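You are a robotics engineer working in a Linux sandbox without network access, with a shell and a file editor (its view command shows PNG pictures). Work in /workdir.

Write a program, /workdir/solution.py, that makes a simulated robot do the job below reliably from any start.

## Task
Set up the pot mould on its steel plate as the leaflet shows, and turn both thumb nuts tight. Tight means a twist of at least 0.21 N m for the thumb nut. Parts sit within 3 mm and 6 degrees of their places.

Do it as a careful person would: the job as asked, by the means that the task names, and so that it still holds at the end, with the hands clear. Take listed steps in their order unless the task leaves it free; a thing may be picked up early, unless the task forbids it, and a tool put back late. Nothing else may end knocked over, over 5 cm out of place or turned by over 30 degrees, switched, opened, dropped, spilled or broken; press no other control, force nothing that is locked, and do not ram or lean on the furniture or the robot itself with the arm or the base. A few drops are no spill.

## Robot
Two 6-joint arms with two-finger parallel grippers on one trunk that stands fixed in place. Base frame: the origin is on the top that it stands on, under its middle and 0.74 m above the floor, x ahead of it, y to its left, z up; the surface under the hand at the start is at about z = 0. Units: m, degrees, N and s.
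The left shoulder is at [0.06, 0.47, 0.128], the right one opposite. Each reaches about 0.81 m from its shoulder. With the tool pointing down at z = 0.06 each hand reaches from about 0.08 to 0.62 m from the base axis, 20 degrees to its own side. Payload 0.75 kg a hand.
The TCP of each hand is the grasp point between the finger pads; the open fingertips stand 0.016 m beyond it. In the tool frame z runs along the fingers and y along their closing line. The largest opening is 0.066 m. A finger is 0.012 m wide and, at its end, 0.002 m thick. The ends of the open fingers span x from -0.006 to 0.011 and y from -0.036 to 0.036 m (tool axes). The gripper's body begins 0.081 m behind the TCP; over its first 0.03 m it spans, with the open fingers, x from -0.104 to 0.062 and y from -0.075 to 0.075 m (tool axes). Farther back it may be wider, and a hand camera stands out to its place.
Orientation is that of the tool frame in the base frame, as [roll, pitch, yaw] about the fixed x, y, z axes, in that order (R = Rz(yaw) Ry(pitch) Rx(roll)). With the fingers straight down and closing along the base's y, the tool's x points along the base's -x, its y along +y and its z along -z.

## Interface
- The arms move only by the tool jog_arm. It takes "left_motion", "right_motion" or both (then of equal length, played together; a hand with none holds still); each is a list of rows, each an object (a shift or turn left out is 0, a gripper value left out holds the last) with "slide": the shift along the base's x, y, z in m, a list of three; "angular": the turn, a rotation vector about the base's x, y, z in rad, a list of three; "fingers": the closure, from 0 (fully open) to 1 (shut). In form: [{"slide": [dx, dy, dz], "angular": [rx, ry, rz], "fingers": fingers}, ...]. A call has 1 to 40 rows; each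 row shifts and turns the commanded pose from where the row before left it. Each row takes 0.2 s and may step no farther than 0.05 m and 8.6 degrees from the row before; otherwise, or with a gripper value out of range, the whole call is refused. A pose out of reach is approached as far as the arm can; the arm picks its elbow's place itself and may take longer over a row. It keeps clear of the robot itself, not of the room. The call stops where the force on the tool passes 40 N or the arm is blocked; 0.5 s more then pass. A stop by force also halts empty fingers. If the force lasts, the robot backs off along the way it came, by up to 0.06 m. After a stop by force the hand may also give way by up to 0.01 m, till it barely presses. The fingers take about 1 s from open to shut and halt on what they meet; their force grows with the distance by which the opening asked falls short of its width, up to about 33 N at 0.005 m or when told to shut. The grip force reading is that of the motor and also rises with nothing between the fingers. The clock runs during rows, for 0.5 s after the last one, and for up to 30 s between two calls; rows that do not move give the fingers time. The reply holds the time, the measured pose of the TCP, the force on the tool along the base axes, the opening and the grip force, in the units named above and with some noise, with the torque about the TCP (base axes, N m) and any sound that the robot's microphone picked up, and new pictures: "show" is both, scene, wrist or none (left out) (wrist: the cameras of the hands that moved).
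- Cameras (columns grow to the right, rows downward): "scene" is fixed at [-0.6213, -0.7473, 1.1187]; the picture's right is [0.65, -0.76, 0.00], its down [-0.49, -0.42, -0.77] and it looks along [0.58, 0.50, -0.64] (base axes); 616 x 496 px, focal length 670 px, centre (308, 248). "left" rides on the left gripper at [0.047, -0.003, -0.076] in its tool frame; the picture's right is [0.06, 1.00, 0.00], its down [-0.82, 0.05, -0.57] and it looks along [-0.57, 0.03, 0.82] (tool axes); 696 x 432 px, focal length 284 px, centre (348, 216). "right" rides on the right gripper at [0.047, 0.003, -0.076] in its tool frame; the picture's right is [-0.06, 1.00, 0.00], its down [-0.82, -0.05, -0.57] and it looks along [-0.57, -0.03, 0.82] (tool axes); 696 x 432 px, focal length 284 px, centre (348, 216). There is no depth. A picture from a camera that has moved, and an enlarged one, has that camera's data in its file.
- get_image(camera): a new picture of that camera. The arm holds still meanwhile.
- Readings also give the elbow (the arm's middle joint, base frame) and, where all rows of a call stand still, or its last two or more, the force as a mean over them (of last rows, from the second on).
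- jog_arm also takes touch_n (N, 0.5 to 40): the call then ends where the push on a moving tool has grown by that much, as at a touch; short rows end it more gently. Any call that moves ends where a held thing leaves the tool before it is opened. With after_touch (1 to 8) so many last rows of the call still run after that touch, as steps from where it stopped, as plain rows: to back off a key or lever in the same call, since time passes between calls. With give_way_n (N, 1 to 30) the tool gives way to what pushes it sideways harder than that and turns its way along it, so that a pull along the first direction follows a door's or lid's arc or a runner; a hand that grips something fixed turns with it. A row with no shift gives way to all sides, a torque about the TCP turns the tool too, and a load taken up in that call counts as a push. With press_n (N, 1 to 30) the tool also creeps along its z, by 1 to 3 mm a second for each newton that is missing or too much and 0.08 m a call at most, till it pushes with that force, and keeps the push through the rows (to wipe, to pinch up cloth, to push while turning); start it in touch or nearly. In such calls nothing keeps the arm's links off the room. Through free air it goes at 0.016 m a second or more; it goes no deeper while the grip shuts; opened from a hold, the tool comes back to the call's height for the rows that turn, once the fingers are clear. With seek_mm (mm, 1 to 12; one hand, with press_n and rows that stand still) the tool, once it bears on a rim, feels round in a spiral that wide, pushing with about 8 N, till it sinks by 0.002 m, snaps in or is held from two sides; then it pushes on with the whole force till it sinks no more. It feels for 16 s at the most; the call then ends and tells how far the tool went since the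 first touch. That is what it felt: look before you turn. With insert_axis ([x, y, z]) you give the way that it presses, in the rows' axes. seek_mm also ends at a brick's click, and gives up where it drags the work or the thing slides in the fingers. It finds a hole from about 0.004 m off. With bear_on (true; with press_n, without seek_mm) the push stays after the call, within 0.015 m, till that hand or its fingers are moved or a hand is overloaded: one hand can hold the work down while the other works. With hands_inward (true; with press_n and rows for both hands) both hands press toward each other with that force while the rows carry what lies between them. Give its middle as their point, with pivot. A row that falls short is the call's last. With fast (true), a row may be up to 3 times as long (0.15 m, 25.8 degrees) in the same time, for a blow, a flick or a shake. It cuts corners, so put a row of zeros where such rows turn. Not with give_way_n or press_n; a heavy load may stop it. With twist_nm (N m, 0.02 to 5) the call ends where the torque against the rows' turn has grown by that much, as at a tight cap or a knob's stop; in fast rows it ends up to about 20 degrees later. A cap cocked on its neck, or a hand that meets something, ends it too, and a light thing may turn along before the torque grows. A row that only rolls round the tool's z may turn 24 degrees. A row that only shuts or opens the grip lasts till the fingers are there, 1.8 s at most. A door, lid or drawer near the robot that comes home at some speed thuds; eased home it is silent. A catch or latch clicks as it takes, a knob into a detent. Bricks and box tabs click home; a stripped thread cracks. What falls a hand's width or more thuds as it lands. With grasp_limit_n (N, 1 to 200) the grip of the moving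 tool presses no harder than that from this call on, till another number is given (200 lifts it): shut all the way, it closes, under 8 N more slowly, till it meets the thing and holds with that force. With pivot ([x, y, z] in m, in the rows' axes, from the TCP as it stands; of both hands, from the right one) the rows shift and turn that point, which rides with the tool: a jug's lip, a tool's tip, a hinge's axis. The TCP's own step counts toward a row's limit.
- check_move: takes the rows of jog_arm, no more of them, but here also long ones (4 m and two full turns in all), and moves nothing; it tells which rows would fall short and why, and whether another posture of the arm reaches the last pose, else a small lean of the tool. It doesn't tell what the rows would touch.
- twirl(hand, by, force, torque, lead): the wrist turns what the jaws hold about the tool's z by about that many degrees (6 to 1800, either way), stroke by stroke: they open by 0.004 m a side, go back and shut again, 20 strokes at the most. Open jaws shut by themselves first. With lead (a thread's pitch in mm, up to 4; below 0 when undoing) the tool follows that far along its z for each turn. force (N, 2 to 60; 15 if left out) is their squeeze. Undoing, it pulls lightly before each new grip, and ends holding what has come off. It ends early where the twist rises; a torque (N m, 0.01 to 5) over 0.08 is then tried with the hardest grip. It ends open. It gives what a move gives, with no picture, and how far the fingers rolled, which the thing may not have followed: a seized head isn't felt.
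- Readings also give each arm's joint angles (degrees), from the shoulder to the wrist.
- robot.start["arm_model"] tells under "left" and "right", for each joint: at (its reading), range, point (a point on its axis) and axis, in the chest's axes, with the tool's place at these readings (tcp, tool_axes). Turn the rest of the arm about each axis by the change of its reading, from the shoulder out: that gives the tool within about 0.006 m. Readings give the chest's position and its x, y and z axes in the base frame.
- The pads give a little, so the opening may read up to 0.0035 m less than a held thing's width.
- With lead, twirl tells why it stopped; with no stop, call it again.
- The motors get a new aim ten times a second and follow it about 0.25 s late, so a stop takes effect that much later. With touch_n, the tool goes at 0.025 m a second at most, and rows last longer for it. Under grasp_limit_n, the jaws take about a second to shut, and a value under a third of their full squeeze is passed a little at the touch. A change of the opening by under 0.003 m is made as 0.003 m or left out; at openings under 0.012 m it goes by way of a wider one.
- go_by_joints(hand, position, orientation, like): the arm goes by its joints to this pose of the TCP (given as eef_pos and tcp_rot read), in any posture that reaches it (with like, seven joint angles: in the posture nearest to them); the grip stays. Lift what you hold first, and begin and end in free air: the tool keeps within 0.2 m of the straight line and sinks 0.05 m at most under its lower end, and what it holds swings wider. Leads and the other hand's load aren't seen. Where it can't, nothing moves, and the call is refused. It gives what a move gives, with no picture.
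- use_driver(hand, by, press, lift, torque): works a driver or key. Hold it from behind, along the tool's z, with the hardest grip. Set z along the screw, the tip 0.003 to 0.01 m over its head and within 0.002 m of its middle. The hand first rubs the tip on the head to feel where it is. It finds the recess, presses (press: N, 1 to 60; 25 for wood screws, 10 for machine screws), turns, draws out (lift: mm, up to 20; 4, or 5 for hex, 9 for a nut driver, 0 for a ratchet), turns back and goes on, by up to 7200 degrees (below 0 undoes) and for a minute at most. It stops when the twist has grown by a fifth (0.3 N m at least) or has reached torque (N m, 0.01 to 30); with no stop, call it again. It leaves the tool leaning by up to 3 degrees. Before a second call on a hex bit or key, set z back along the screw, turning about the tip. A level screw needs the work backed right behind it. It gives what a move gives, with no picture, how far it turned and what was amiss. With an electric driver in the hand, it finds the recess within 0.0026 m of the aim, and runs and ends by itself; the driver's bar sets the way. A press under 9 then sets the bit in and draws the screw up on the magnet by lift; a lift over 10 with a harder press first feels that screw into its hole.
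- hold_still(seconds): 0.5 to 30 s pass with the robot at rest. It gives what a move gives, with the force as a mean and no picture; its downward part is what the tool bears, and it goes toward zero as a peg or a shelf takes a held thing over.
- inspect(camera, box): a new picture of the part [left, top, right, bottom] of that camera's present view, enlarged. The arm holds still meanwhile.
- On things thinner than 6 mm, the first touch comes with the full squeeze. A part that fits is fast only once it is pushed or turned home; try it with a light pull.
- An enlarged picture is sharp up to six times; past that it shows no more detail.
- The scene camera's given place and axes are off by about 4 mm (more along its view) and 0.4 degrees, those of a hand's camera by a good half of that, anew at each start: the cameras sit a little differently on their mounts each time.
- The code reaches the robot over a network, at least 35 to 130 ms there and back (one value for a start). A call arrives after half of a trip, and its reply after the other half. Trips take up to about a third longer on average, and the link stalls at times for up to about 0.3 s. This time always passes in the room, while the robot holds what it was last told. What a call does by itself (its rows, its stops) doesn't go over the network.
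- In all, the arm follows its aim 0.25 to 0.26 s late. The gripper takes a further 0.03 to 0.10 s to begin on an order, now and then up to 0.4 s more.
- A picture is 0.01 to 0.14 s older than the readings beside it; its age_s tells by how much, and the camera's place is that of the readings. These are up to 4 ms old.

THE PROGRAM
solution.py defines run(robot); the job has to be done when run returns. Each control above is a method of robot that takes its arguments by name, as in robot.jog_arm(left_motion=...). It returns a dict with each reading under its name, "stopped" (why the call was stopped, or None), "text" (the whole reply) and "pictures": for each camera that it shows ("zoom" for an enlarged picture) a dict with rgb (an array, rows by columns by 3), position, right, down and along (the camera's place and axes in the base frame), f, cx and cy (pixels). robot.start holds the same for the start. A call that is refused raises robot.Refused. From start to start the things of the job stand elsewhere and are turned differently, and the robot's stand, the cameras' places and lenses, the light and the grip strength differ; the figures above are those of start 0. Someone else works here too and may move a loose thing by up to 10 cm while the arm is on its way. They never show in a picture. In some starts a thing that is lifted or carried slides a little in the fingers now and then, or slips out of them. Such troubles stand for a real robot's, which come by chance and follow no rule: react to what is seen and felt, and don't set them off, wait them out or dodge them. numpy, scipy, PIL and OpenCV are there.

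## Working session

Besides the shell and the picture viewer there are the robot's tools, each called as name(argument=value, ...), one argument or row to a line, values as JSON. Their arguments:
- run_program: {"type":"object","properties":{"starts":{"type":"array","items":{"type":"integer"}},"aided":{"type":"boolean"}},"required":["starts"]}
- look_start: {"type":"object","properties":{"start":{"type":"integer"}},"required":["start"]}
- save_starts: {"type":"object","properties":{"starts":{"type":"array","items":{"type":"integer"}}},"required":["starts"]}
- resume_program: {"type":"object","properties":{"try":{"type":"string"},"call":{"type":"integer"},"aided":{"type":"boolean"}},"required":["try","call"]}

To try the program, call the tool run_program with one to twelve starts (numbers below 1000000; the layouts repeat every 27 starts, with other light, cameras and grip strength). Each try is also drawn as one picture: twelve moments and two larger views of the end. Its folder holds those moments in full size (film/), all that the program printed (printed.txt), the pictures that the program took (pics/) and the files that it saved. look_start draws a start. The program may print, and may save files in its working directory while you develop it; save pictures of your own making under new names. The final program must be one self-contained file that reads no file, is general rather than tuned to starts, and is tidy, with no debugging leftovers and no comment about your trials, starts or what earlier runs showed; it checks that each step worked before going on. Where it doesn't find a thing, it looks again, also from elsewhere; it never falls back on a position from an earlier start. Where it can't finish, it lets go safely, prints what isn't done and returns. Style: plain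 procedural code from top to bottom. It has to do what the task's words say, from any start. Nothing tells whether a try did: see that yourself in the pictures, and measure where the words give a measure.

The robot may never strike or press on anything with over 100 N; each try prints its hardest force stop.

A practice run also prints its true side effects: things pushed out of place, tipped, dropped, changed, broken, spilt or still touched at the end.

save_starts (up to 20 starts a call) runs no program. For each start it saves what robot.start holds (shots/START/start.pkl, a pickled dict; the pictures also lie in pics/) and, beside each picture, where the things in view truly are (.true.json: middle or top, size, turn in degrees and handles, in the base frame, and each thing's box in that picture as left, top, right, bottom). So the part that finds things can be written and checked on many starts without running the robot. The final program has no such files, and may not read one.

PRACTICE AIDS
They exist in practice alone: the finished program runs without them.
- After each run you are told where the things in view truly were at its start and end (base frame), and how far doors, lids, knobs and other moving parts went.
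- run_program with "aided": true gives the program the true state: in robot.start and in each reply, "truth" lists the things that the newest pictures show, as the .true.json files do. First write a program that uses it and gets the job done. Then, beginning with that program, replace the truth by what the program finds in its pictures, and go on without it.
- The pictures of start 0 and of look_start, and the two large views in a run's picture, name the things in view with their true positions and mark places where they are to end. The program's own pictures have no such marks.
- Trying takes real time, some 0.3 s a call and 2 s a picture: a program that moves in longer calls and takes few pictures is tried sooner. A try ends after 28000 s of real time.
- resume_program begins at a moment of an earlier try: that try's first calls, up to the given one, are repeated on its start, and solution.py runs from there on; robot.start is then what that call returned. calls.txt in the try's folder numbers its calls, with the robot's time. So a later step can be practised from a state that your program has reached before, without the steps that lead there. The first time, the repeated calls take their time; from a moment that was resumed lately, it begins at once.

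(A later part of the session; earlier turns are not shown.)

```bash
cd /workdir && cat src/shapes.py src/kin.py src/arm.py | grep -v '#DEV$'
```

```text
# ---------------------------------------------------------------- the parts and the hands
# A part's origin is the middle of its foot; x runs along it. A long wall's grooves face +y.

def plate_shape():
    solids = [block(-130, 130, -80, 80, 0, 10), block(-130, -79, -80, 80, 10, 16), block(79, 130, -80, 80, 10, 16),
              block(-79, 79, 53, 80, 10, 16), block(-79, 79, -80, -53, 10, 16)]
    rods, rings = [], []
    for s in (-1, 1):
        rods += [(40 * s, 4, 10, 18), (108 * s, 8, 16, 72), (108 * s, 3.9, 72, 101)]
        rings += [(40 * s, 4, 10), (40 * s, 2, 22), (108 * s, 8, 16), (108 * s, 8, 72), (108 * s, 3, 102)]
    return make_shape(solids, rods, rings, painted=slice(5))


def long_wall_shape():
    solids = chamfered(-78, 78, -6, 2, 0, 62, 2.0) + [block(-50, 50, -10, -6, 23, 29)]
    for x0, x1 in ((-78, -71.5), (-60.6, 60.6), (71.5, 78)):
        solids += chamfered(x0, x1, 0, 6, 0, 62, 1.0)
    return make_shape(solids)


def collar_shape():
    return make_shape([block(-86.6, 86.6, 52.7, 60.6, 0, 12), block(-86.6, 86.6, -60.6, -52.7, 0, 12),
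                       block(78.7, 86.6, -52.7, 52.7, 0, 12), block(-86.6, -78.7, -52.7, 52.7, 0, 12),
                       block(-12, 12, 60.6, 84.6, 0, 12), block(-12, 12, -84.6, -60.6, 0, 12)])


def on_board(x, up):
    """A point of the leaflet's leaning face."""
    return x, -96.5 + up * np.sin(np.radians(28)), 3 + up * np.cos(np.radians(28))


def leaflet_shape():
    solids = [solid([on_board(-210, 0), on_board(210, 0), (210, 96.5, 3), (-210, 96.5, 3)],
                    [on_board(-210, 297), on_board(210, 297), (210, 48, 265), (-210, 48, 265)], True)]
    lines = [(on_board(-210, up), on_board(210, up)) for up in (0, 96, 182, 268, 297)]
    lines += [(on_board(x, 0), on_board(x, 297)) for x in (-210, 210)]
    lines += [(on_board(x, up), on_board(x, 268)) for x, up in ((-100, 96), (0, 10), (100, 96))]
    return make_shape(solids, lines=lines, pitch=4)


def mast_solids(spare):
    return [solid(circle(0, 55 + spare, 0, 10), circle(0, 55 + spare, 85 + spare, 10), True),
            solid(circle(0, 30 + spare, 85, 8), circle(-170, 30 + spare, 550, 8), True)]


def fixture_shape():
    """The camera mast and the arms' feet."""
    solids = mast_solids(0) + [block(-210, -40, -60, 60, 550, 740)]
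    for y in (-470, 470):
        solids += [solid(circle(60, radius, 0, 8) + (0, y, 0), circle(60, radius, top, 8) + (0, y, 0), True)
                   for radius, top in ((108, 22), (75, 165))] + [block(-140, 0, y - 60, y + 60, 0, 50)]
    return make_shape(solids, pitch=1000)


def guard_shape():
    """The space round the mast and the arms' feet that the robot keeps its hands out of."""
    solids = [solid(circle(60, 120, 0, 24) + (0, y, 0), circle(60, 120, 75, 24) + (0, y, 0), True) for y in (-470, 470)]
    return make_shape(solids + [block(-140, 60, y - 72, y + 72, 0, 85) for y in (-470, 470)] + mast_solids(8), pitch=1000)


def finger_shape(s):
    """One finger in the tool frame, with its face at y = 0 and its back toward s."""
    def ring(x0, x1, y0, y1, z):
        return [(x0, s * y0, z), (x1, s * y0, z), (x1, s * y1, z), (x0, s * y1, z)]
    solids = [solid(ring(-1.5, 9.5, -0.3, 2, 16), ring(-24, 23, 3, 24, -42), True),
              solid(ring(-24, 27, 2, 26, -42), ring(-30, 33, 2, 28, -56), True),
              solid(ring(-30, 33, 2, 28, -56), ring(-30, 27, 2, 28, -81), True)]
    lines = [((9, 0, 15.6), (-0.95, 0, 15.55)), ((-0.95, 0, 15.55), (-19.1, s * 5.06, -34)),
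             ((9, s * 1.24, 15.6), (17.5, s * 16.2, -24))]
    return make_shape(solids, lines=lines)


SHAPES = {
    "plate": plate_shape(),
    "core": make_shape([block(-54, 54, -28, 28, 0, 46)], rings=[(-26, 5.7, 46), (26, 5.7, 46), (-40, 4.4, 0), (40, 4.4, 0)]),
    "long wall": long_wall_shape(),
    "end wall": make_shape(chamfered(-43.6, 43.6, -5, 5, 0, 62, 1.5)),
    "collar": collar_shape(),
    "bar": make_shape([block(-122, 122, -13, 13, 0, 14)],
                      rings=[(-108, 4.5, 14), (108, 4.5, 14), (-26, 5.4, 14), (26, 5.4, 14)]),
    "pin": make_shape([solid(circle(0, 3.5, 0, 10), circle(0, 5, 2, 10), True)], rods=[(0, 5, 2, 45), (0, 8.9, 45, 59.5)],
                      rings=[(0, 8.9, 45), (0, 8.8, 59.8)], painted=slice(2, 3)),
    "nut": make_shape([solid(circle(0, 16, 6, 8), circle(0, 16, 18, 8)), solid(circle(0, 10, 0, 16), circle(0, 10, 6, 16), True)],
                      rings=[(0, 4.2, 18)], painted=slice(1)),
    "holder": make_shape([block(-50, 50, -18, 18, 0, 22)], rings=[(-26, 6, 22), (26, 6, 22)]),
    "leaflet": leaflet_shape(),
}
FINGERS = {-1: finger_shape(-1), 1: finger_shape(1)}
FIXTURES, GUARD = fixture_shape(), node(pose(), guard_shape())
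UPPER_ARM_SHAPE = make_shape([block(-22, 22, -54, 54, 0, 322), block(22, 85, -54, 54, 275, 322)], pitch=1000)
FOREARM_SHAPE = make_shape([block(-28, 28, -50, 50, -28, 200), block(-36, 36, -45, 45, 200, 330)], pitch=1000)
HAND_SHAPE = make_shape([block(-36, 36, -75, 75, -130, -81), block(-36, 36, -42, 42, -220, -130),
                         block(-104, -36, -26, 26, -145, -81), block(36, 62, -15, 15, -111, -81)], pitch=1000)
# ---------------------------------------------------------------- the arms' geometry
# Joints, the same for both arms (rad): waist, shoulder, elbow, forearm roll, wrist bend, tool roll.

SHOULDER = {"left": np.array([0.06, 0.47, 0.128]), "right": np.array([0.06, -0.47, 0.128])}
UPPER_ARM, ELBOW_OFFSET, FOREARM, WRIST_TO_TCP = 0.3, 0.06, 0.3, 0.1998


def joint_frames(side, q):
    """The frames after each joint, and last that of the tool."""
    links = [(SHOULDER[side], 2), ((0, 0, 0), 1), ((ELBOW_OFFSET, 0, UPPER_ARM), 1), ((0, 0, FOREARM), 2),
             ((0, 0, 0), 1), ((0, 0, 0), 2)]
    T, frames = np.eye(4), []
    for (shift, axis), angle in zip(links, q):
        c, s = np.cos(angle), np.sin(angle)
        T = T @ pose(shift, [[c, -s, 0], [s, c, 0], [0, 0, 1]] if axis == 2 else [[c, 0, s], [0, 1, 0], [-s, 0, c]])
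        frames.append(T)
    return frames + [T @ pose((0, 0, WRIST_TO_TCP))]


def tool_pose(side, q):
    return joint_frames(side, q)[-1]


def joints_for(side, T):
    """The joints that give this tool pose, elbow up and wrist bent down, or None out of reach."""
    x, y, z = T[:3, 3] - WRIST_TO_TCP * T[:3, 2] - SHOULDER[side]
    upper, crook = np.hypot(UPPER_ARM, ELBOW_OFFSET), np.arctan2(ELBOW_OFFSET, UPPER_ARM)
    cosine = (x * x + y * y + z * z - upper ** 2 - FOREARM ** 2) / (2 * upper * FOREARM)
    if abs(cosine) > 1:
        return None
    bend = np.arccos(cosine)
    rise = np.arctan2(np.hypot(x, y), z) - np.arctan2(FOREARM * np.sin(bend), upper + FOREARM * cosine)
    q = np.array([np.arctan2(y, x), rise - crook, bend + crook, 0, 0, 0])
    M = joint_frames(side, q[:3])[2][:3, :3].T @ T[:3, :3]
    q[3:] = np.arctan2(M[1, 2], M[0, 2]), np.arccos(np.clip(M[2, 2], -1, 1)), np.arctan2(M[2, 1], -M[2, 0])
    return q
# ---------------------------------------------------------------- the arms' state and plain moves
# An arm's "q" are its true joints: those that it reads plus the errors found by sight. Its "trim"
# is what the last look showed the hand to be off from there.

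FRICTION = np.radians([0.1, 0.73, 0.35, 0.03, 0.05, 0.1])
USUAL_SAG = np.radians([0, -0.7, 0, 0, -0.8, 0])
FULL_OPENING, SIDE_WALL = 0.066, 0.6
ARMS, THINGS, CELL = {}, [], {}


class Failed(Exception):
    """A step didn't work."""


def read_pose(reply, side):
    angles = Rotation.from_euler("xyz", reply[side + "_tcp_rot"], degrees=True)
    return pose(reply[side + "_eef_pos"], angles.as_matrix())


def new_arm(side, start):
    hand, read = node(pose(), HAND_SHAPE), read_pose(start, side)
    mount = inv(read) @ camera_pose(start["pictures"][side])
    joints = joints_for(side, read)
    arm = {"side": side, "hand": hand, "given mount": mount, "camera": node(mount, None, hand),
           "fingers": {s: node(pose(), FINGERS[s], hand) for s in FINGERS}, "held": None,
           "opening": FULL_OPENING, "errors": np.zeros(12), "trim": pose(),
           "read": joints, "command": joints, "aim": joints, "way": np.ones(6), "bias": np.zeros(6), "trail": []}
    update_arm(arm, read)
    return arm


def other_arm(arm):
    return ARMS["right" if arm["side"] == "left" else "left"]


def true_pose(side, read, errors):
    return tool_pose(side, read + errors[:6]) @ nudged(pose(), errors[6:])


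def update_arm(arm, read=None):
    joints = None if read is None else joints_for(arm["side"], read)
    if joints is not None:
        arm["read"] = joints
    arm["q"] = arm["read"] + arm["errors"][:6]
    arm["hand"]["T"] = arm["trim"] @ true_pose(arm["side"], arm["read"], arm["errors"])
    for s, finger in arm["fingers"].items():
        finger["T"] = pose((0, s * arm["opening"] / 2, 0))


def keep_trim(arm):
    """Go on from the pose at which the hand was just seen."""
    arm["trim"] = arm["hand"]["T"] @ inv(true_pose(arm["side"], arm["read"], arm["errors"]))


def joints_to(arm, T):
    """The true joints that bring the hand to this pose."""
    q = joints_for(arm["side"], inv(arm["trim"]) @ T @ inv(nudged(pose(), arm["errors"][6:])))
    if q is None:
        raise Failed("a pose is out of reach")
    return q


def take_reply(reply):
    for side, arm in ARMS.items():
        arm["opening"] = reply[side + "_gripper_width"]
        update_arm(arm, read_pose(reply, side))
        arm["twist"] = read_pose(reply, side)[:3, 2] @ reply[side + "_torque"]


def forget(thing):
    """Give up the thing's pose, and note where it was last."""
    thing.update(last=world(thing) if known(thing) else thing["last"], T=None, parent=None, doubted=False, tight=False)


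def check_hold(arm):
    part = arm["held"]
    if part and arm["opening"] < 0.003:
        arm["held"], part["fell"] = None, True
        forget(part)
        raise Failed(f"the {part['kind']} has slipped out of the fingers")


def rows_between(side, a, b, stride):
    count = 1
    while True:
        poses = [tool_pose(side, a + (b - a) * k / count) for k in range(count + 1)]
        steps = np.array([gap(A, B) for A, B in zip(poses, poses[1:])])
        excess = max(np.linalg.norm(steps[:, :3], axis=1).max() / stride,
                     np.linalg.norm(steps[:, 3:], axis=1).max() / min(0.14, 0.03 + 5 * stride))
        if excess <= 1:
            return [{"slide": step[:3].tolist(), "angular": step[3:].tolist()} for step in steps]
        count = max(count + 1, int(count * excess))


def start_afresh():
    """Go on from where the arms are, after a halt that may have pushed either off its command."""
    for arm in ARMS.values():
        arm.update(aim=arm["read"], command=arm["read"], bias=USUAL_SAG)


def move(arm, waypoints, stride=0.03, learn=1.0, opening=None, turning=True, **stops):
    """Lead the arm through these joints, making up for friction and sag. Tells whether it went all the way, freely.

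    learn is the part of the remaining error that later moves take for sag. Without turning, friction
    is made up for as in the last move, so that the joints only ease off."""
    side, rows, free = arm["side"], [], True
    for q in waypoints:
        aim = q - arm["errors"][:6]
        arm["way"] = np.where((abs(aim - arm["aim"]) > 4e-4) & turning, np.sign(aim - arm["aim"]), arm["way"])
        command = aim + arm["bias"] + FRICTION * arm["way"]
        rows += rows_between(side, arm["command"], command, stride)
        arm["aim"], arm["command"] = aim, command
    if opening is not None:
        rows[0]["fingers"] = float(np.clip(1 - opening / FULL_OPENING, 0, 1))
    rows.append({})
    for first in range(0, len(rows), 40):
        reply = CELL["robot"].jog_arm(**{side + "_motion": rows[first:first + 40]}, **stops)
        take_reply(reply)
        free = free and "leant on" not in reply["text"]
        if "left upper arm leant on" in reply["text"]:
            CELL["side limit"] = max(CELL["side limit"] - 0.008, SIDE_WALL - 0.05)
        if reply["stopped"] or "out of reach" in reply["text"]:
            arm["aim"] = arm["command"] = arm["read"]
            if not stops:
                start_afresh()
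            if arm["held"]:
                set_fingers(arm, 0)
            return False
    check_hold(arm)
    learn_sag(arm, learn * free)
    return free


def learn_sag(arm, share):
    arm["bias"] = arm["bias"] + share * np.clip(arm["aim"] - arm["read"], -0.04, 0.04)


def aimed_pose(arm):
    return arm["trim"] @ true_pose(arm["side"], arm["aim"], arm["errors"])


def slide(arm, goal, stride=0.01, learn=0.0):
    """Move the hand in a straight line."""
    start = aimed_pose(arm)
    d = gap(start, goal)
    count = int(max(np.linalg.norm(d[:3]), 0.15 * np.linalg.norm(d[3:])) / stride) + 1
    shares = np.r_[0.25, 1:count + 1] / count
    return move(arm, [joints_to(arm, nudged(start, d * share)) for share in shares], 2 * stride, learn)


def gauge(place, along, across):
    """The matrix that gives a sideways miss in units of what is allowed (mm) along and across the place."""
    return spin("z", -yaw_of(place))[:2, :2] / MM / [[along], [across]]


def sideways_miss(arm, goal, points, allowed):
    """How far these points of the tool frame lie beside their places at the goal, by this gauge."""
    return np.linalg.norm((carry(arm["hand"]["T"], points) - carry(goal, points))[:, :2] @ allowed.T, axis=1).max()


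def settle(arm, goal, points, allowed):
    """Come down on the goal with every joint sliding, again and again, till the points are over their places.

    Tells whether the arm could move freely."""
    q, above = joints_to(arm, goal), joints_to(arm, lifted(goal, 0.01))
    run_up = above - np.where(q >= above - 4e-4, 1, -1) * np.radians(0.55)
    for attempt in range(10):
        if attempt:
            learn_sag(arm, max(1 / attempt, 0.3))
        if not move(arm, [run_up, run_up, above, above, (above + q) / 2, q], 0.008, 0.0):
            return False
        miss = max(sideways_miss(arm, goal, points, allowed), abs(gap(arm["hand"]["T"], goal)[2]) / 0.0025)
        if miss < 1 + 0.1 * attempt:
            break
    return True


def dip(arm, goal):
    """Go on to the goal in a straight line, so briskly that the joints don't stick."""
    start = aimed_pose(arm)
    d = gap(start, goal)
    count = max(round(np.linalg.norm(d[:3]) / 0.0048), 1)
    return move(arm, [joints_to(arm, nudged(start, d * k / count)) for k in range(1, count + 1)], 0.01, 0.0)


def ease_off(arm):
    """Stop pushing on what the hand bears against."""
    move(arm, [joints_to(arm, lifted(arm["hand"]["T"], -0.002))], learn=0.0, turning=False)


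def set_fingers(arm, opening):
    row = {"fingers": float(np.clip(1 - opening / FULL_OPENING, 0, 1))}
    take_reply(CELL["robot"].jog_arm(**{arm["side"] + "_motion": [row, {}, {}]}))
    check_hold(arm)
```

```bash
cd /workdir && cat src/room.py src/see.py | grep -v '#DEV$'
```

```text
# ---------------------------------------------------------------- keeping clear
# The moving arm is covered by balls (x, y, z, radius), which are tried against the shapes.

LOWEST_JOINTS = np.radians([-165, -90, 42, -115, 14, -166])
HIGHEST_JOINTS = np.radians([165, 63, 160, 115, 119, 166])
LEVERS = np.array([0.55, 0.55, 0.45, 0.22, 0.28, 0.13])
TRAVEL_ROOM, SAG_ROOM = 0.016, 0.018


def balls(xs, ys, zs, radius):
    return np.array([(x, y, z, radius) for x in xs for y in ys for z in zs], float) * MM


UPPER_ARM_BALLS = np.r_[balls([0], [-30, 30], [160, 205, 250, 297], 27), balls([58], [-30, 30], [297], 27)]
FOREARM_BALLS = balls([0], [0], [50, 100, 150, 200, 250, 300], 50)
HAND_BALLS = np.r_[balls([-20, 20], [-58, -20, 20, 58], [-97, -120], 21), balls([0], [0], [-160], 48),
                   balls([-58, -84], [-7, 7], [-99, -127], 25), balls([47], [0], [-90], 21)]
FINGER_BALLS = MM * np.array([(x, y, 15 - d, 1) for d in (0, 7, 14, 22, 31, 42, 56, 75)
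                              for x in np.linspace(max(min(-5, -0.39 * d), -30), min(10 + 0.26 * d, 32), 3)
                              for y in (1, min(1 + 0.38 * d, 27))])


def moved_balls(T, some):
    return np.c_[carry(T, some[:, :3]), some[:, 3]]


def gripper_balls(opening):
    finger = FINGER_BALLS + (0, opening / 2, 0, 0)
    return np.r_[HAND_BALLS, finger, finger * (1, -1, 1, 1)]


def load_balls(shape, in_hand):
    points = np.r_[shape["corners"][::2], shape["points"][::8]]
    return moved_balls(in_hand, np.c_[points, np.zeros(len(points))])


def arm_bodies(arm, q=None):
    """The arm's shapes with its load, as it stands or at these joints."""
    frames = joint_frames(arm["side"], arm["q"] if q is None else q)
    bodies = [arm["hand"], *arm["fingers"].values()] + ([arm["held"]] if arm["held"] else [])
    if q is not None:
        bodies = [node(frames[6] @ inv(arm["hand"]["T"]) @ world(body), body["shape"]) for body in bodies]
    return bodies + [node(frames[1], UPPER_ARM_SHAPE), node(frames[2], FOREARM_SHAPE)]


def standing(*but):
    """The fixtures and all known things that no hand holds."""
    left_out = [arm["held"] for arm in ARMS.values()] + list(but)
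    return [CELL["fixtures"]] + [t for t in THINGS if known(t) and not any(t is u for u in left_out)]


def room_between(some, bodies):
    """The least distance of the balls from the bodies, up to 5 cm."""
    least = 0.05
    for body in bodies:
        shape = body["shape"]
        p = carry(inv(world(body)), some[:, :3])
        near = np.linalg.norm(p - shape["middle"], axis=1) - some[:, 3] < shape["radius"] + least
        if near.any():
            depth = p[near] @ shape["planes"][:, :3].T + shape["planes"][:, 3]
            least = min(least, (np.maximum.reduceat(depth, shape["firsts"], 1).min(1) - some[near, 3]).min())
    return least


def rooms_at(side, q, tool_balls, bodies, spare=0.0):
    """How far the arm keeps from the bodies (less the spare), the table, the room's walls, its waist's axis and itself."""
    frames = joint_frames(side, q)
    upper, tool = moved_balls(frames[1], UPPER_ARM_BALLS), moved_balls(frames[6], tool_balls)
    some = np.r_[upper, moved_balls(frames[2], FOREARM_BALLS), tool]
    table = (some[:, 2] - some[:, 3])[len(upper):] - CELL["floor"]
    walls = np.minimum(CELL["side limit"] - some[:, 1], CELL["back limit"] - some[:, 0]) - some[:, 3]
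    wrist_ahead = (frames[3][:2, 3] - SHOULDER[side][:2]) @ frames[0][:2, 0]
    itself = min(room_between(tool, [node(frames[1], UPPER_ARM_SHAPE)]), room_between(tool[tool[:, 3] > 0], [GUARD]))
    return np.array([room_between(some, bodies) - spare, 3 * table.min(), walls.min() + TRAVEL_ROOM, wrist_ahead - 0.075, itself])


def room_at(side, q, tool_balls, bodies, spare=0.0):
    return rooms_at(side, q, tool_balls, bodies, spare).min()


def reachable(side, T):
    """The joints for this tool pose if they are well within their ranges, else None."""
    q = joints_for(side, T)
    return q if q is not None and (q > LOWEST_JOINTS).all() and (q < HIGHEST_JOINTS).all() else None


def carried_balls(arm):
    held = arm["held"]
    some = gripper_balls(arm["opening"])
    return some if held is None else np.r_[some, load_balls(held["shape"], held["T"])]


def route(arm, goal, spare):
    """Joints to pass through on a clear way to the goal, with this much further room from all things, or None."""
    side, start, some = arm["side"], arm["q"], carried_balls(arm)
    bodies = standing() + arm_bodies(other_arm(arm))
    at_start, at_goal = (rooms_at(side, q, some, bodies) - 0.003 for q in (start, goal))

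    def length(*stops):
        return np.linalg.norm(np.diff(stops, axis=0) * LEVERS, axis=1).sum()

    def clear(q):
        near_ends = np.minimum(at_start + 0.15 * length(q, start), at_goal + 0.15 * length(q, goal))
        return (rooms_at(side, q, some, bodies) >= np.minimum(near_ends, TRAVEL_ROOM + np.array([spare, 0, 0, 0, 0]))).all()

    def open_between(a, b):
        shares = np.linspace(0, 1, int(length(a, b) / 0.014) + 2)
        return all(clear(a + (b - a) * share) for k in range(4) for share in shares[(2 + k) % 4::4])

    if at_goal.min() < -0.003:
        return None
    if open_between(start, goal):
        return [goal]
    random = np.random.default_rng(0)
    vias = start + random.uniform(-0.1, 1.1, (260, 1)) * (goal - start)
    vias += random.normal(size=(260, 6)) * random.uniform(0.1, 0.7, (260, 1)) + (0, -0.1, -0.15, 0, 0, 0)
    from_start, to_goal = [], []
    for via in sorted([*np.clip(vias, LOWEST_JOINTS, HIGHEST_JOINTS), *arm["trail"]], key=lambda q: length(start, q, goal)):
        if not clear(via):
            continue
        leaves, arrives = open_between(start, via), open_between(via, goal)
        if leaves and arrives:
            return [via, goal]
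        from_start += [via] * leaves
        to_goal += [via] * arrives
    pairs = sorted(((a, b) for a in from_start for b in to_goal), key=lambda pair: length(start, *pair, goal))
    return next(([a, b, goal] for a, b in pairs[:150] if open_between(a, b)), None)


def eased(a, b):
    return [a + (b - a) * t * t * (3 - 2 * t) for t in np.linspace(0, 1, 8)[1:]]


def travel(arm, goal, opening=None):
    """Go to these joints by a clear way. Tells whether the arm got there."""
    arm["trim"] = pose()
    update_arm(arm)
    for stride in (0.03, 0.01, 0.01):
        stops = route(arm, goal, SAG_ROOM) or route(arm, goal, 0.0)
        if stops is None:
            return False
        stops.insert(0, arm["q"])
        arm["trail"] = arm["trail"][-6:] + stops[:-1]
        if move(arm, [q for a, b in zip(stops, stops[1:]) for q in eased(a, b)], stride, opening=opening):
            return True
    return False


def raised(arm, inward, shoulder=-18, elbow=85, bend=105, roll=0):
    """The joints of a posture high over the table, swung inward by this many degrees."""
    return np.radians([-inward if arm["side"] == "left" else inward, shoulder, elbow, 0, bend, roll])


def make_way(arm, bodies):
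    """Take the arm to a resting posture clear of these bodies."""
    postures = (raised(arm, *angles) for angles in itertools.product((15, 0, 35, -20), (-18, -5, -35), (85, 65, 105), (105, 70)))
    clear = [q for q in postures if room_at(arm["side"], q, carried_balls(arm), standing() + bodies, 0.025) >= TRAVEL_ROOM]
    if not any(travel(arm, q) for q in clear[:3] + clear[3::7]):
        raise Failed(f"the {arm['side']} arm finds no clear way")


def reach(arm, goal, opening=None):
    """Go to these joints, if need be after the other arm has made way."""
    if not travel(arm, goal, opening):
        make_way(other_arm(arm), [body for q in np.linspace(arm["q"], goal, 4) for body in arm_bodies(arm, q)])
        if not travel(arm, goal, opening):
            raise Failed(f"the {arm['side']} arm finds no clear way")
# ---------------------------------------------------------------- looking and measuring

ERROR_SPREAD = np.r_[np.radians([0.7, 0.7, 0.7, 3, 3, 3]), spread(1, 0.3)]
HAND_SPREAD = spread(1.2, 0.3)
UPRIGHT_SPREAD = spread((0.5, 0.5, 0.003), (0.003, 0.003, 0.3))
# The share of its outline that each kind has to show at a close look.
GOOD_MATCH = {"core": 0.8, "long wall": 0.58, "end wall": 0.53, "collar": 0.7, "bar": 0.82, "pin": 0.65, "nut": 0.72}


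def ranged(reach, step):
    return np.arange(-round(reach / step), round(reach / step) + 1) * step


def all_bodies():
    return standing() + [body for arm in ARMS.values() for body in arm_bodies(arm)]


def middle_of(thing):
    return carry(world(thing), thing["shape"]["middle"])


def corners_of(*things):
    return np.concatenate([carry(world(thing), thing["shape"]["corners"]) for thing in things])


def snap(name, points=None):
    """A new view by this camera, enlarged round the points where that is worth it."""
    lens = CELL["lenses"][name]
    size = lens["size"]
    pixels = np.array([(0, 0), size]) if points is None else np.clip(project(lens, points)[0], 0, size)
    half = size * max(((np.ptp(pixels, axis=0) + 24) / size).max(), 1 / 5) / 2
    if half[0] > 0.42 * size[0]:
        picture = CELL["robot"].get_image(camera=name)["pictures"][name]
    else:
        middle = np.clip((pixels.min(0) + pixels.max(0)) / 2, half, size - half)
        box = [int(edge) for edge in np.r_[middle - half, middle + half]]
        picture = CELL["robot"].inspect(camera=name, box=box)["pictures"]["zoom"]
    return make_view(picture, lens["camera"])


def snapshot(view, anchor=None):
    """A copy of the view, with its camera and the robot in it fixed as they are now, or tied to the anchor."""
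    frame = pose() if anchor is None else inv(world(anchor))
    robot = [node(frame @ world(body), body["shape"], anchor) for arm in ARMS.values() for body in arm_bodies(arm)]
    camera = node(frame @ world(view["camera"]), None, anchor)
    return dict(view, camera=camera, robot=robot + [CELL["fixtures"]], fields={})


def fit_mount(arm, views):
    """Find where the camera really sits from the fingers' edges in its views."""
    fingers, shifts = list(arm["fingers"].values()), ranged(6, 1)
    arm["camera"]["T"] = arm["given mount"]
    hand = arm["hand"]["T"]
    grid = pose_grid(pose(), np.zeros(3), shifts, shifts, shifts, [0], [0], [0])
    scores = sum(edge_scores(view, finger, [], hand @ grid @ finger["T"], 2)[0] for finger in fingers for view in views)
    arm["camera"]["T"] = inv(grid[scores.argmax()]) @ arm["given mount"]
    result = fit(views, fingers, [], [(arm["camera"], arm["given mount"], spread(2.5, 0.02))], [1, 0.6, 0.4])


def sight_plate(arm, view, doubt):
    """Find the hand's pose from the plate in its view, if it is off by up to doubt degrees, and keep the sighting.

    Gives the view, tied to the plate, in a list that is empty if the plate wasn't seen."""
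    hand, plate, bodies, views = arm["hand"], CELL["plate"], all_bodies(), []
    angles = ranged(doubt, 0.7)
    grid = pose_grid(pose(), world(arm["camera"])[:3, 3], [0], [0], [0], angles, angles, ranged(doubt, 1.5))
    scores = edge_scores(view, plate, bodies, grid @ plate["T"], 3, 200)[0]
    hand["T"] = inv(grid[scores.argmax()]) @ hand["T"]
    covariance, share, count = fit([view], [plate], bodies, [(hand, hand["T"], spread(15, 3))], [8, 5, 3, 2, 1.5])
    if share[0] > 0.55 and count[0] > 120:
        weights = np.linalg.cholesky(np.linalg.inv(4 * covariance + np.diag(spread(0.3, 0.06) ** 2))).T
        CELL["sightings"].append((arm["side"], arm["read"], inv(plate["T"]) @ hand["T"], weights))
        views.append(snapshot(view, plate))
        solve_errors()
    update_arm(arm)
    return views


def solve_errors():
    """Find the joints' errors and the plate's place that best explain all sightings."""
    sigma, first = np.r_[ERROR_SPREAD, ERROR_SPREAD, 0.02, 0.02, 0.05], CELL["plate"]["T"]

    def unpack(z):
        x = z * sigma
        return {"left": x[:12], "right": x[12:24]}, nudged(first, np.array([x[24], x[25], 0, 0, 0, x[26]]))

    def misfit(z):
        errors, plate = unpack(z)
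        misses = np.array([weights @ gap(plate @ seen, true_pose(side, read, errors[side]))
                           for side, read, seen, weights in CELL["sightings"]])
        return np.r_[z, (misses / (1 + (misses ** 2).sum(1, keepdims=True) / 60) ** 0.25).ravel()]

    result = least_squares(misfit, np.r_[np.r_[ARMS["left"]["errors"], ARMS["right"]["errors"]] / sigma[:24], 0, 0, 0],
                           method="lm", ftol=1e-4)
    errors, CELL["plate"]["T"] = unpack(result.x)
    for side, arm in ARMS.items():
        arm["errors"] = errors[side]
        update_arm(arm)


def sightings_by(arm):
    return sum(sighting[0] == arm["side"] for sighting in CELL["sightings"])


def calibrate(arm):
    """Learn the arm's errors by looking at the plate from several sides. Gives the views."""
    shots, views = [], []
    for distance, dip, swing, roll in ((0.27, 70, 25, 55), (0.27, 70, -25, -55), (0.33, 38, 35, -25), (0.33, 38, -35, 25),
                                       (0.24, 88, 0, 0), (0.3, 55, 0, 0), (0.26, 50, 0, 85), (0.26, 50, 0, -85),
                                       (0.35, 60, 15, 30), (0.35, 60, -15, -30)):
        if len(views) >= 5:
            break
        points = carry(CELL["plate"]["T"], [(-0.04, 0, 0.02), (0.04, 0, 0.02)])
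        q = viewpoint(arm, points, distance, dip, outward(arm, points.mean(0)) + swing,
                      standing() + arm_bodies(other_arm(arm)), roll)
        if q is not None and travel(arm, q):
            shots.append(snap(arm["side"]))
            if len(shots) == 2:
                fit_mount(arm, shots)
            views += sight_plate(arm, shots[-1], 9 if sightings_by(arm) < 2 else 4)
    if len(views) < 3:
        raise Failed(f"the {arm['side']} hand's camera doesn't show the plate clearly")
    return views


def search_near(views, thing, shifts, turns, bodies, lengthwise=None, blur=2):
    """Put the thing at the likeliest of the poses round its own, level with it."""
    T = world(thing)
    frame = flat(*middle_of(thing)[:2], yaw_of(T))
    shifts_along = shifts if lengthwise is None else lengthwise
    grid = frame @ pose_grid(pose(), np.zeros(3), shifts_along, shifts, [0], [0], [0], turns) @ inv(frame) @ T
    best = grid[sum(edge_scores(view, thing, bodies, grid, blur, 150)[0] for view in views).argmax()]
    thing["T"] = thing["T"] @ inv(T) @ best


def resting_spread(T):
    """Six standard deviations, in its own axes, for a thing that rests in about this pose."""
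    upward = T[2, :3] ** 2
    return spread(np.sqrt(25 - 24.9 * upward), np.sqrt(0.04 + 16 * upward))


def look_at_part(arm, part):
    """Measure a loose part from the hand above it. Tells whether it is there.

    A long part is also tried farther along its own line. A later guess counts only if it fits clearly better."""
    hand, before, bodies, radius = arm["hand"], part["T"], all_bodies(), part["shape"]["radius"]
    views = [snap(arm["side"], corners_of(part) + 0.02 * np.sign(corners_of(part) - middle_of(part)))]
    shifts = (0, -0.04, 0.04, -0.08, 0.08) if radius > 0.05 and lean_of(before) < 2 else (0,)
    read, best = hand["T"], None
    for shift, guess in itertools.product(shifts, look_alikes(part) if lean_of(before) < 2 else [before]):
        hand["T"], part["T"] = read, guess @ pose((shift, 0, 0))
        search_near(views, part, ranged(12, 1), ranged(6, 1.5), bodies, ranged(12 + 120 * radius, 1.5))
        free = [(part, part["T"], resting_spread(part["T"])), (hand, read, HAND_SPREAD)]
        _, (share,), (count,) = fit(views, [part], bodies, free, [2, 1.2, 0.8])
        if best is None or (share > best[0] + 0.04 and share * count > 0.8 * best[0] * best[1]):
            best = share, count, part["T"], hand["T"]
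    share, count, part["T"], hand["T"] = best
    doubts = len(failed_grips(part, before)) + part["fell"]
    seen = count > 30 and share > max(GOOD_MATCH[part["kind"]] - 0.08 * doubts, 0.5)
    if seen:
        keep_trim(arm)
    update_arm(arm)
    return seen


def restore(free):
    for n, T, _ in free:
        n["T"] = T


def poses_of(nodes):
    return [(n, n["T"], None) for n in nodes]


def mould_match(matched, count):
    """The matched share of the plate's edge points, or that of the parts on it if it is greater."""
    return max(matched[0] / max(count[0], 1), matched[1:].sum() / (count[1:].sum() + 50))


def sight_hand(view, mould, bodies, hand):
    """Find the hand's pose from the mould in its view. Where the match is poor, also try the hand turned about its wrist."""
    read, results = hand["T"], []
    turns = pose_grid(pose(), carry(read, (0, 0, -WRIST_TO_TCP)), [0], [0], [0], *[ranged(2.1, 0.35)] * 3)
    for searching in (False, True):
        hand["T"] = read
        if searching:
            scores = sum(edge_scores(view, thing, bodies, turns @ world(thing), 2, 60)[0] for thing in mould)
            hand["T"] = inv(turns[scores.argmax()]) @ read
        _, share, count = fit([view], mould, bodies, [(hand, hand["T"], HAND_SPREAD)], [3, 2])
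        match = share @ count / (count.sum() + 1)
        results.append(((match - 0.04) * (match > 0.48) if searching else match, hand["T"], share * count, count))
        if match > 0.78 or count.sum() < 150:
            break
    _, hand["T"], matched, count = max(results, key=lambda result: result[0])
    return matched, count


def sight_mould(views, mould, bodies, hands):
    """Find the hands' poses from the mould in their views, and the mould's if it has been shifted."""
    plate = mould[0]
    match = mould_match(*np.sum([sight_hand(view, mould, bodies, hand) for view, (hand, _, _) in zip(views, hands)], 0))
    if match > 0.62:
        return
    unshifted = poses_of([plate] + [hand for hand, _, _ in hands])
    restore(hands)
    search_near(views, plate, ranged(36, 3), ranged(12, 1.5), bodies, ranged(99, 3), 4)
    free = hands + [(plate, plate["T"], spread((4, 4, 0.003), (0.003, 0.003, 2)))]
    _, share, count = fit(views, mould, bodies, free, [4, 3, 2])
    shifted = mould_match(share * count, count)
    if shifted < max(match + 0.08, 0.45):
        restore(unshifted)
        if match < 0.35:
            restore(hands)
            plate["doubted"] = True
            raise Failed("the plate isn't in its place")


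def look_at_work(arm, part, *trials):
    """Measure the part and the hand against the mould, with both hands' cameras. Tells whether the part is there.

    A trial holds poses to try for the part, in the frame that it hangs on, and six standard deviations.
    A later trial counts only if it fits clearly better."""
    watcher, plate, bodies = other_arm(arm), CELL["plate"], all_bodies()
    mould = [plate] + [thing for thing in THINGS if thing["parent"] is plate and thing is not part]
    mould *= int(np.linalg.norm((middle_of(part) - middle_of(plate))[:2]) < 0.125 and not plate["doubted"])
    views = [snap(arm["side"]), snap(watcher["side"], corners_of(part, *mould[:1]))]
    if part["shape"]["radius"] < 0.04:
        around = middle_of(part) + 0.035 * np.r_[np.eye(3), -np.eye(3)]
        views += [snap(arm["side"], around), snap(watcher["side"], around)]
    free = [(a["hand"], a["hand"]["T"], HAND_SPREAD) for a in (arm, watcher)]
    if mould:
        sight_mould(views[:2], mould, bodies, free)
    walls = [thing for thing in mould if thing["kind"] == "long wall" and not thing["doubted"]]
    free += [(wall, wall["T"], UPRIGHT_SPREAD) for wall in walls if "wall" in part["kind"]]
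    start, results = poses_of([part] + [n for n, _, _ in free]), []
    for poses, doubt in trials:
        restore(start)
        frame = world(part) @ inv(part["T"])
        part["T"] = poses[sum(edge_scores(view, part, bodies, frame @ poses, 2, 120)[0] for view in views).argmax()]
        _, share, count = fit(views, [part] + mould, bodies, free + [(part, part["T"], doubt)], [2, 1.2, 0.8])
        results.append((share[0] - 0.05 * len(results), share, count, poses_of(n for n, _, _ in start)))
    _, share, count, poses = max(results, key=lambda result: result[0])
    restore(poses)
    for a in (arm, watcher):
        keep_trim(a)
    for wall, matched, shown in zip(mould, share[1:], count[1:]):
        free_standing = part["kind"] in ("long wall", "end wall", "collar") and any(wall is other for other in walls)
        if free_standing and shown > 150 and matched < (0.32 if arm["held"] else 0.4):
            wall["doubted"] = wall["fell"] = True
            raise Failed("a long wall has fallen over")
    return share[0] > 0.45 and count[0] > 30
```

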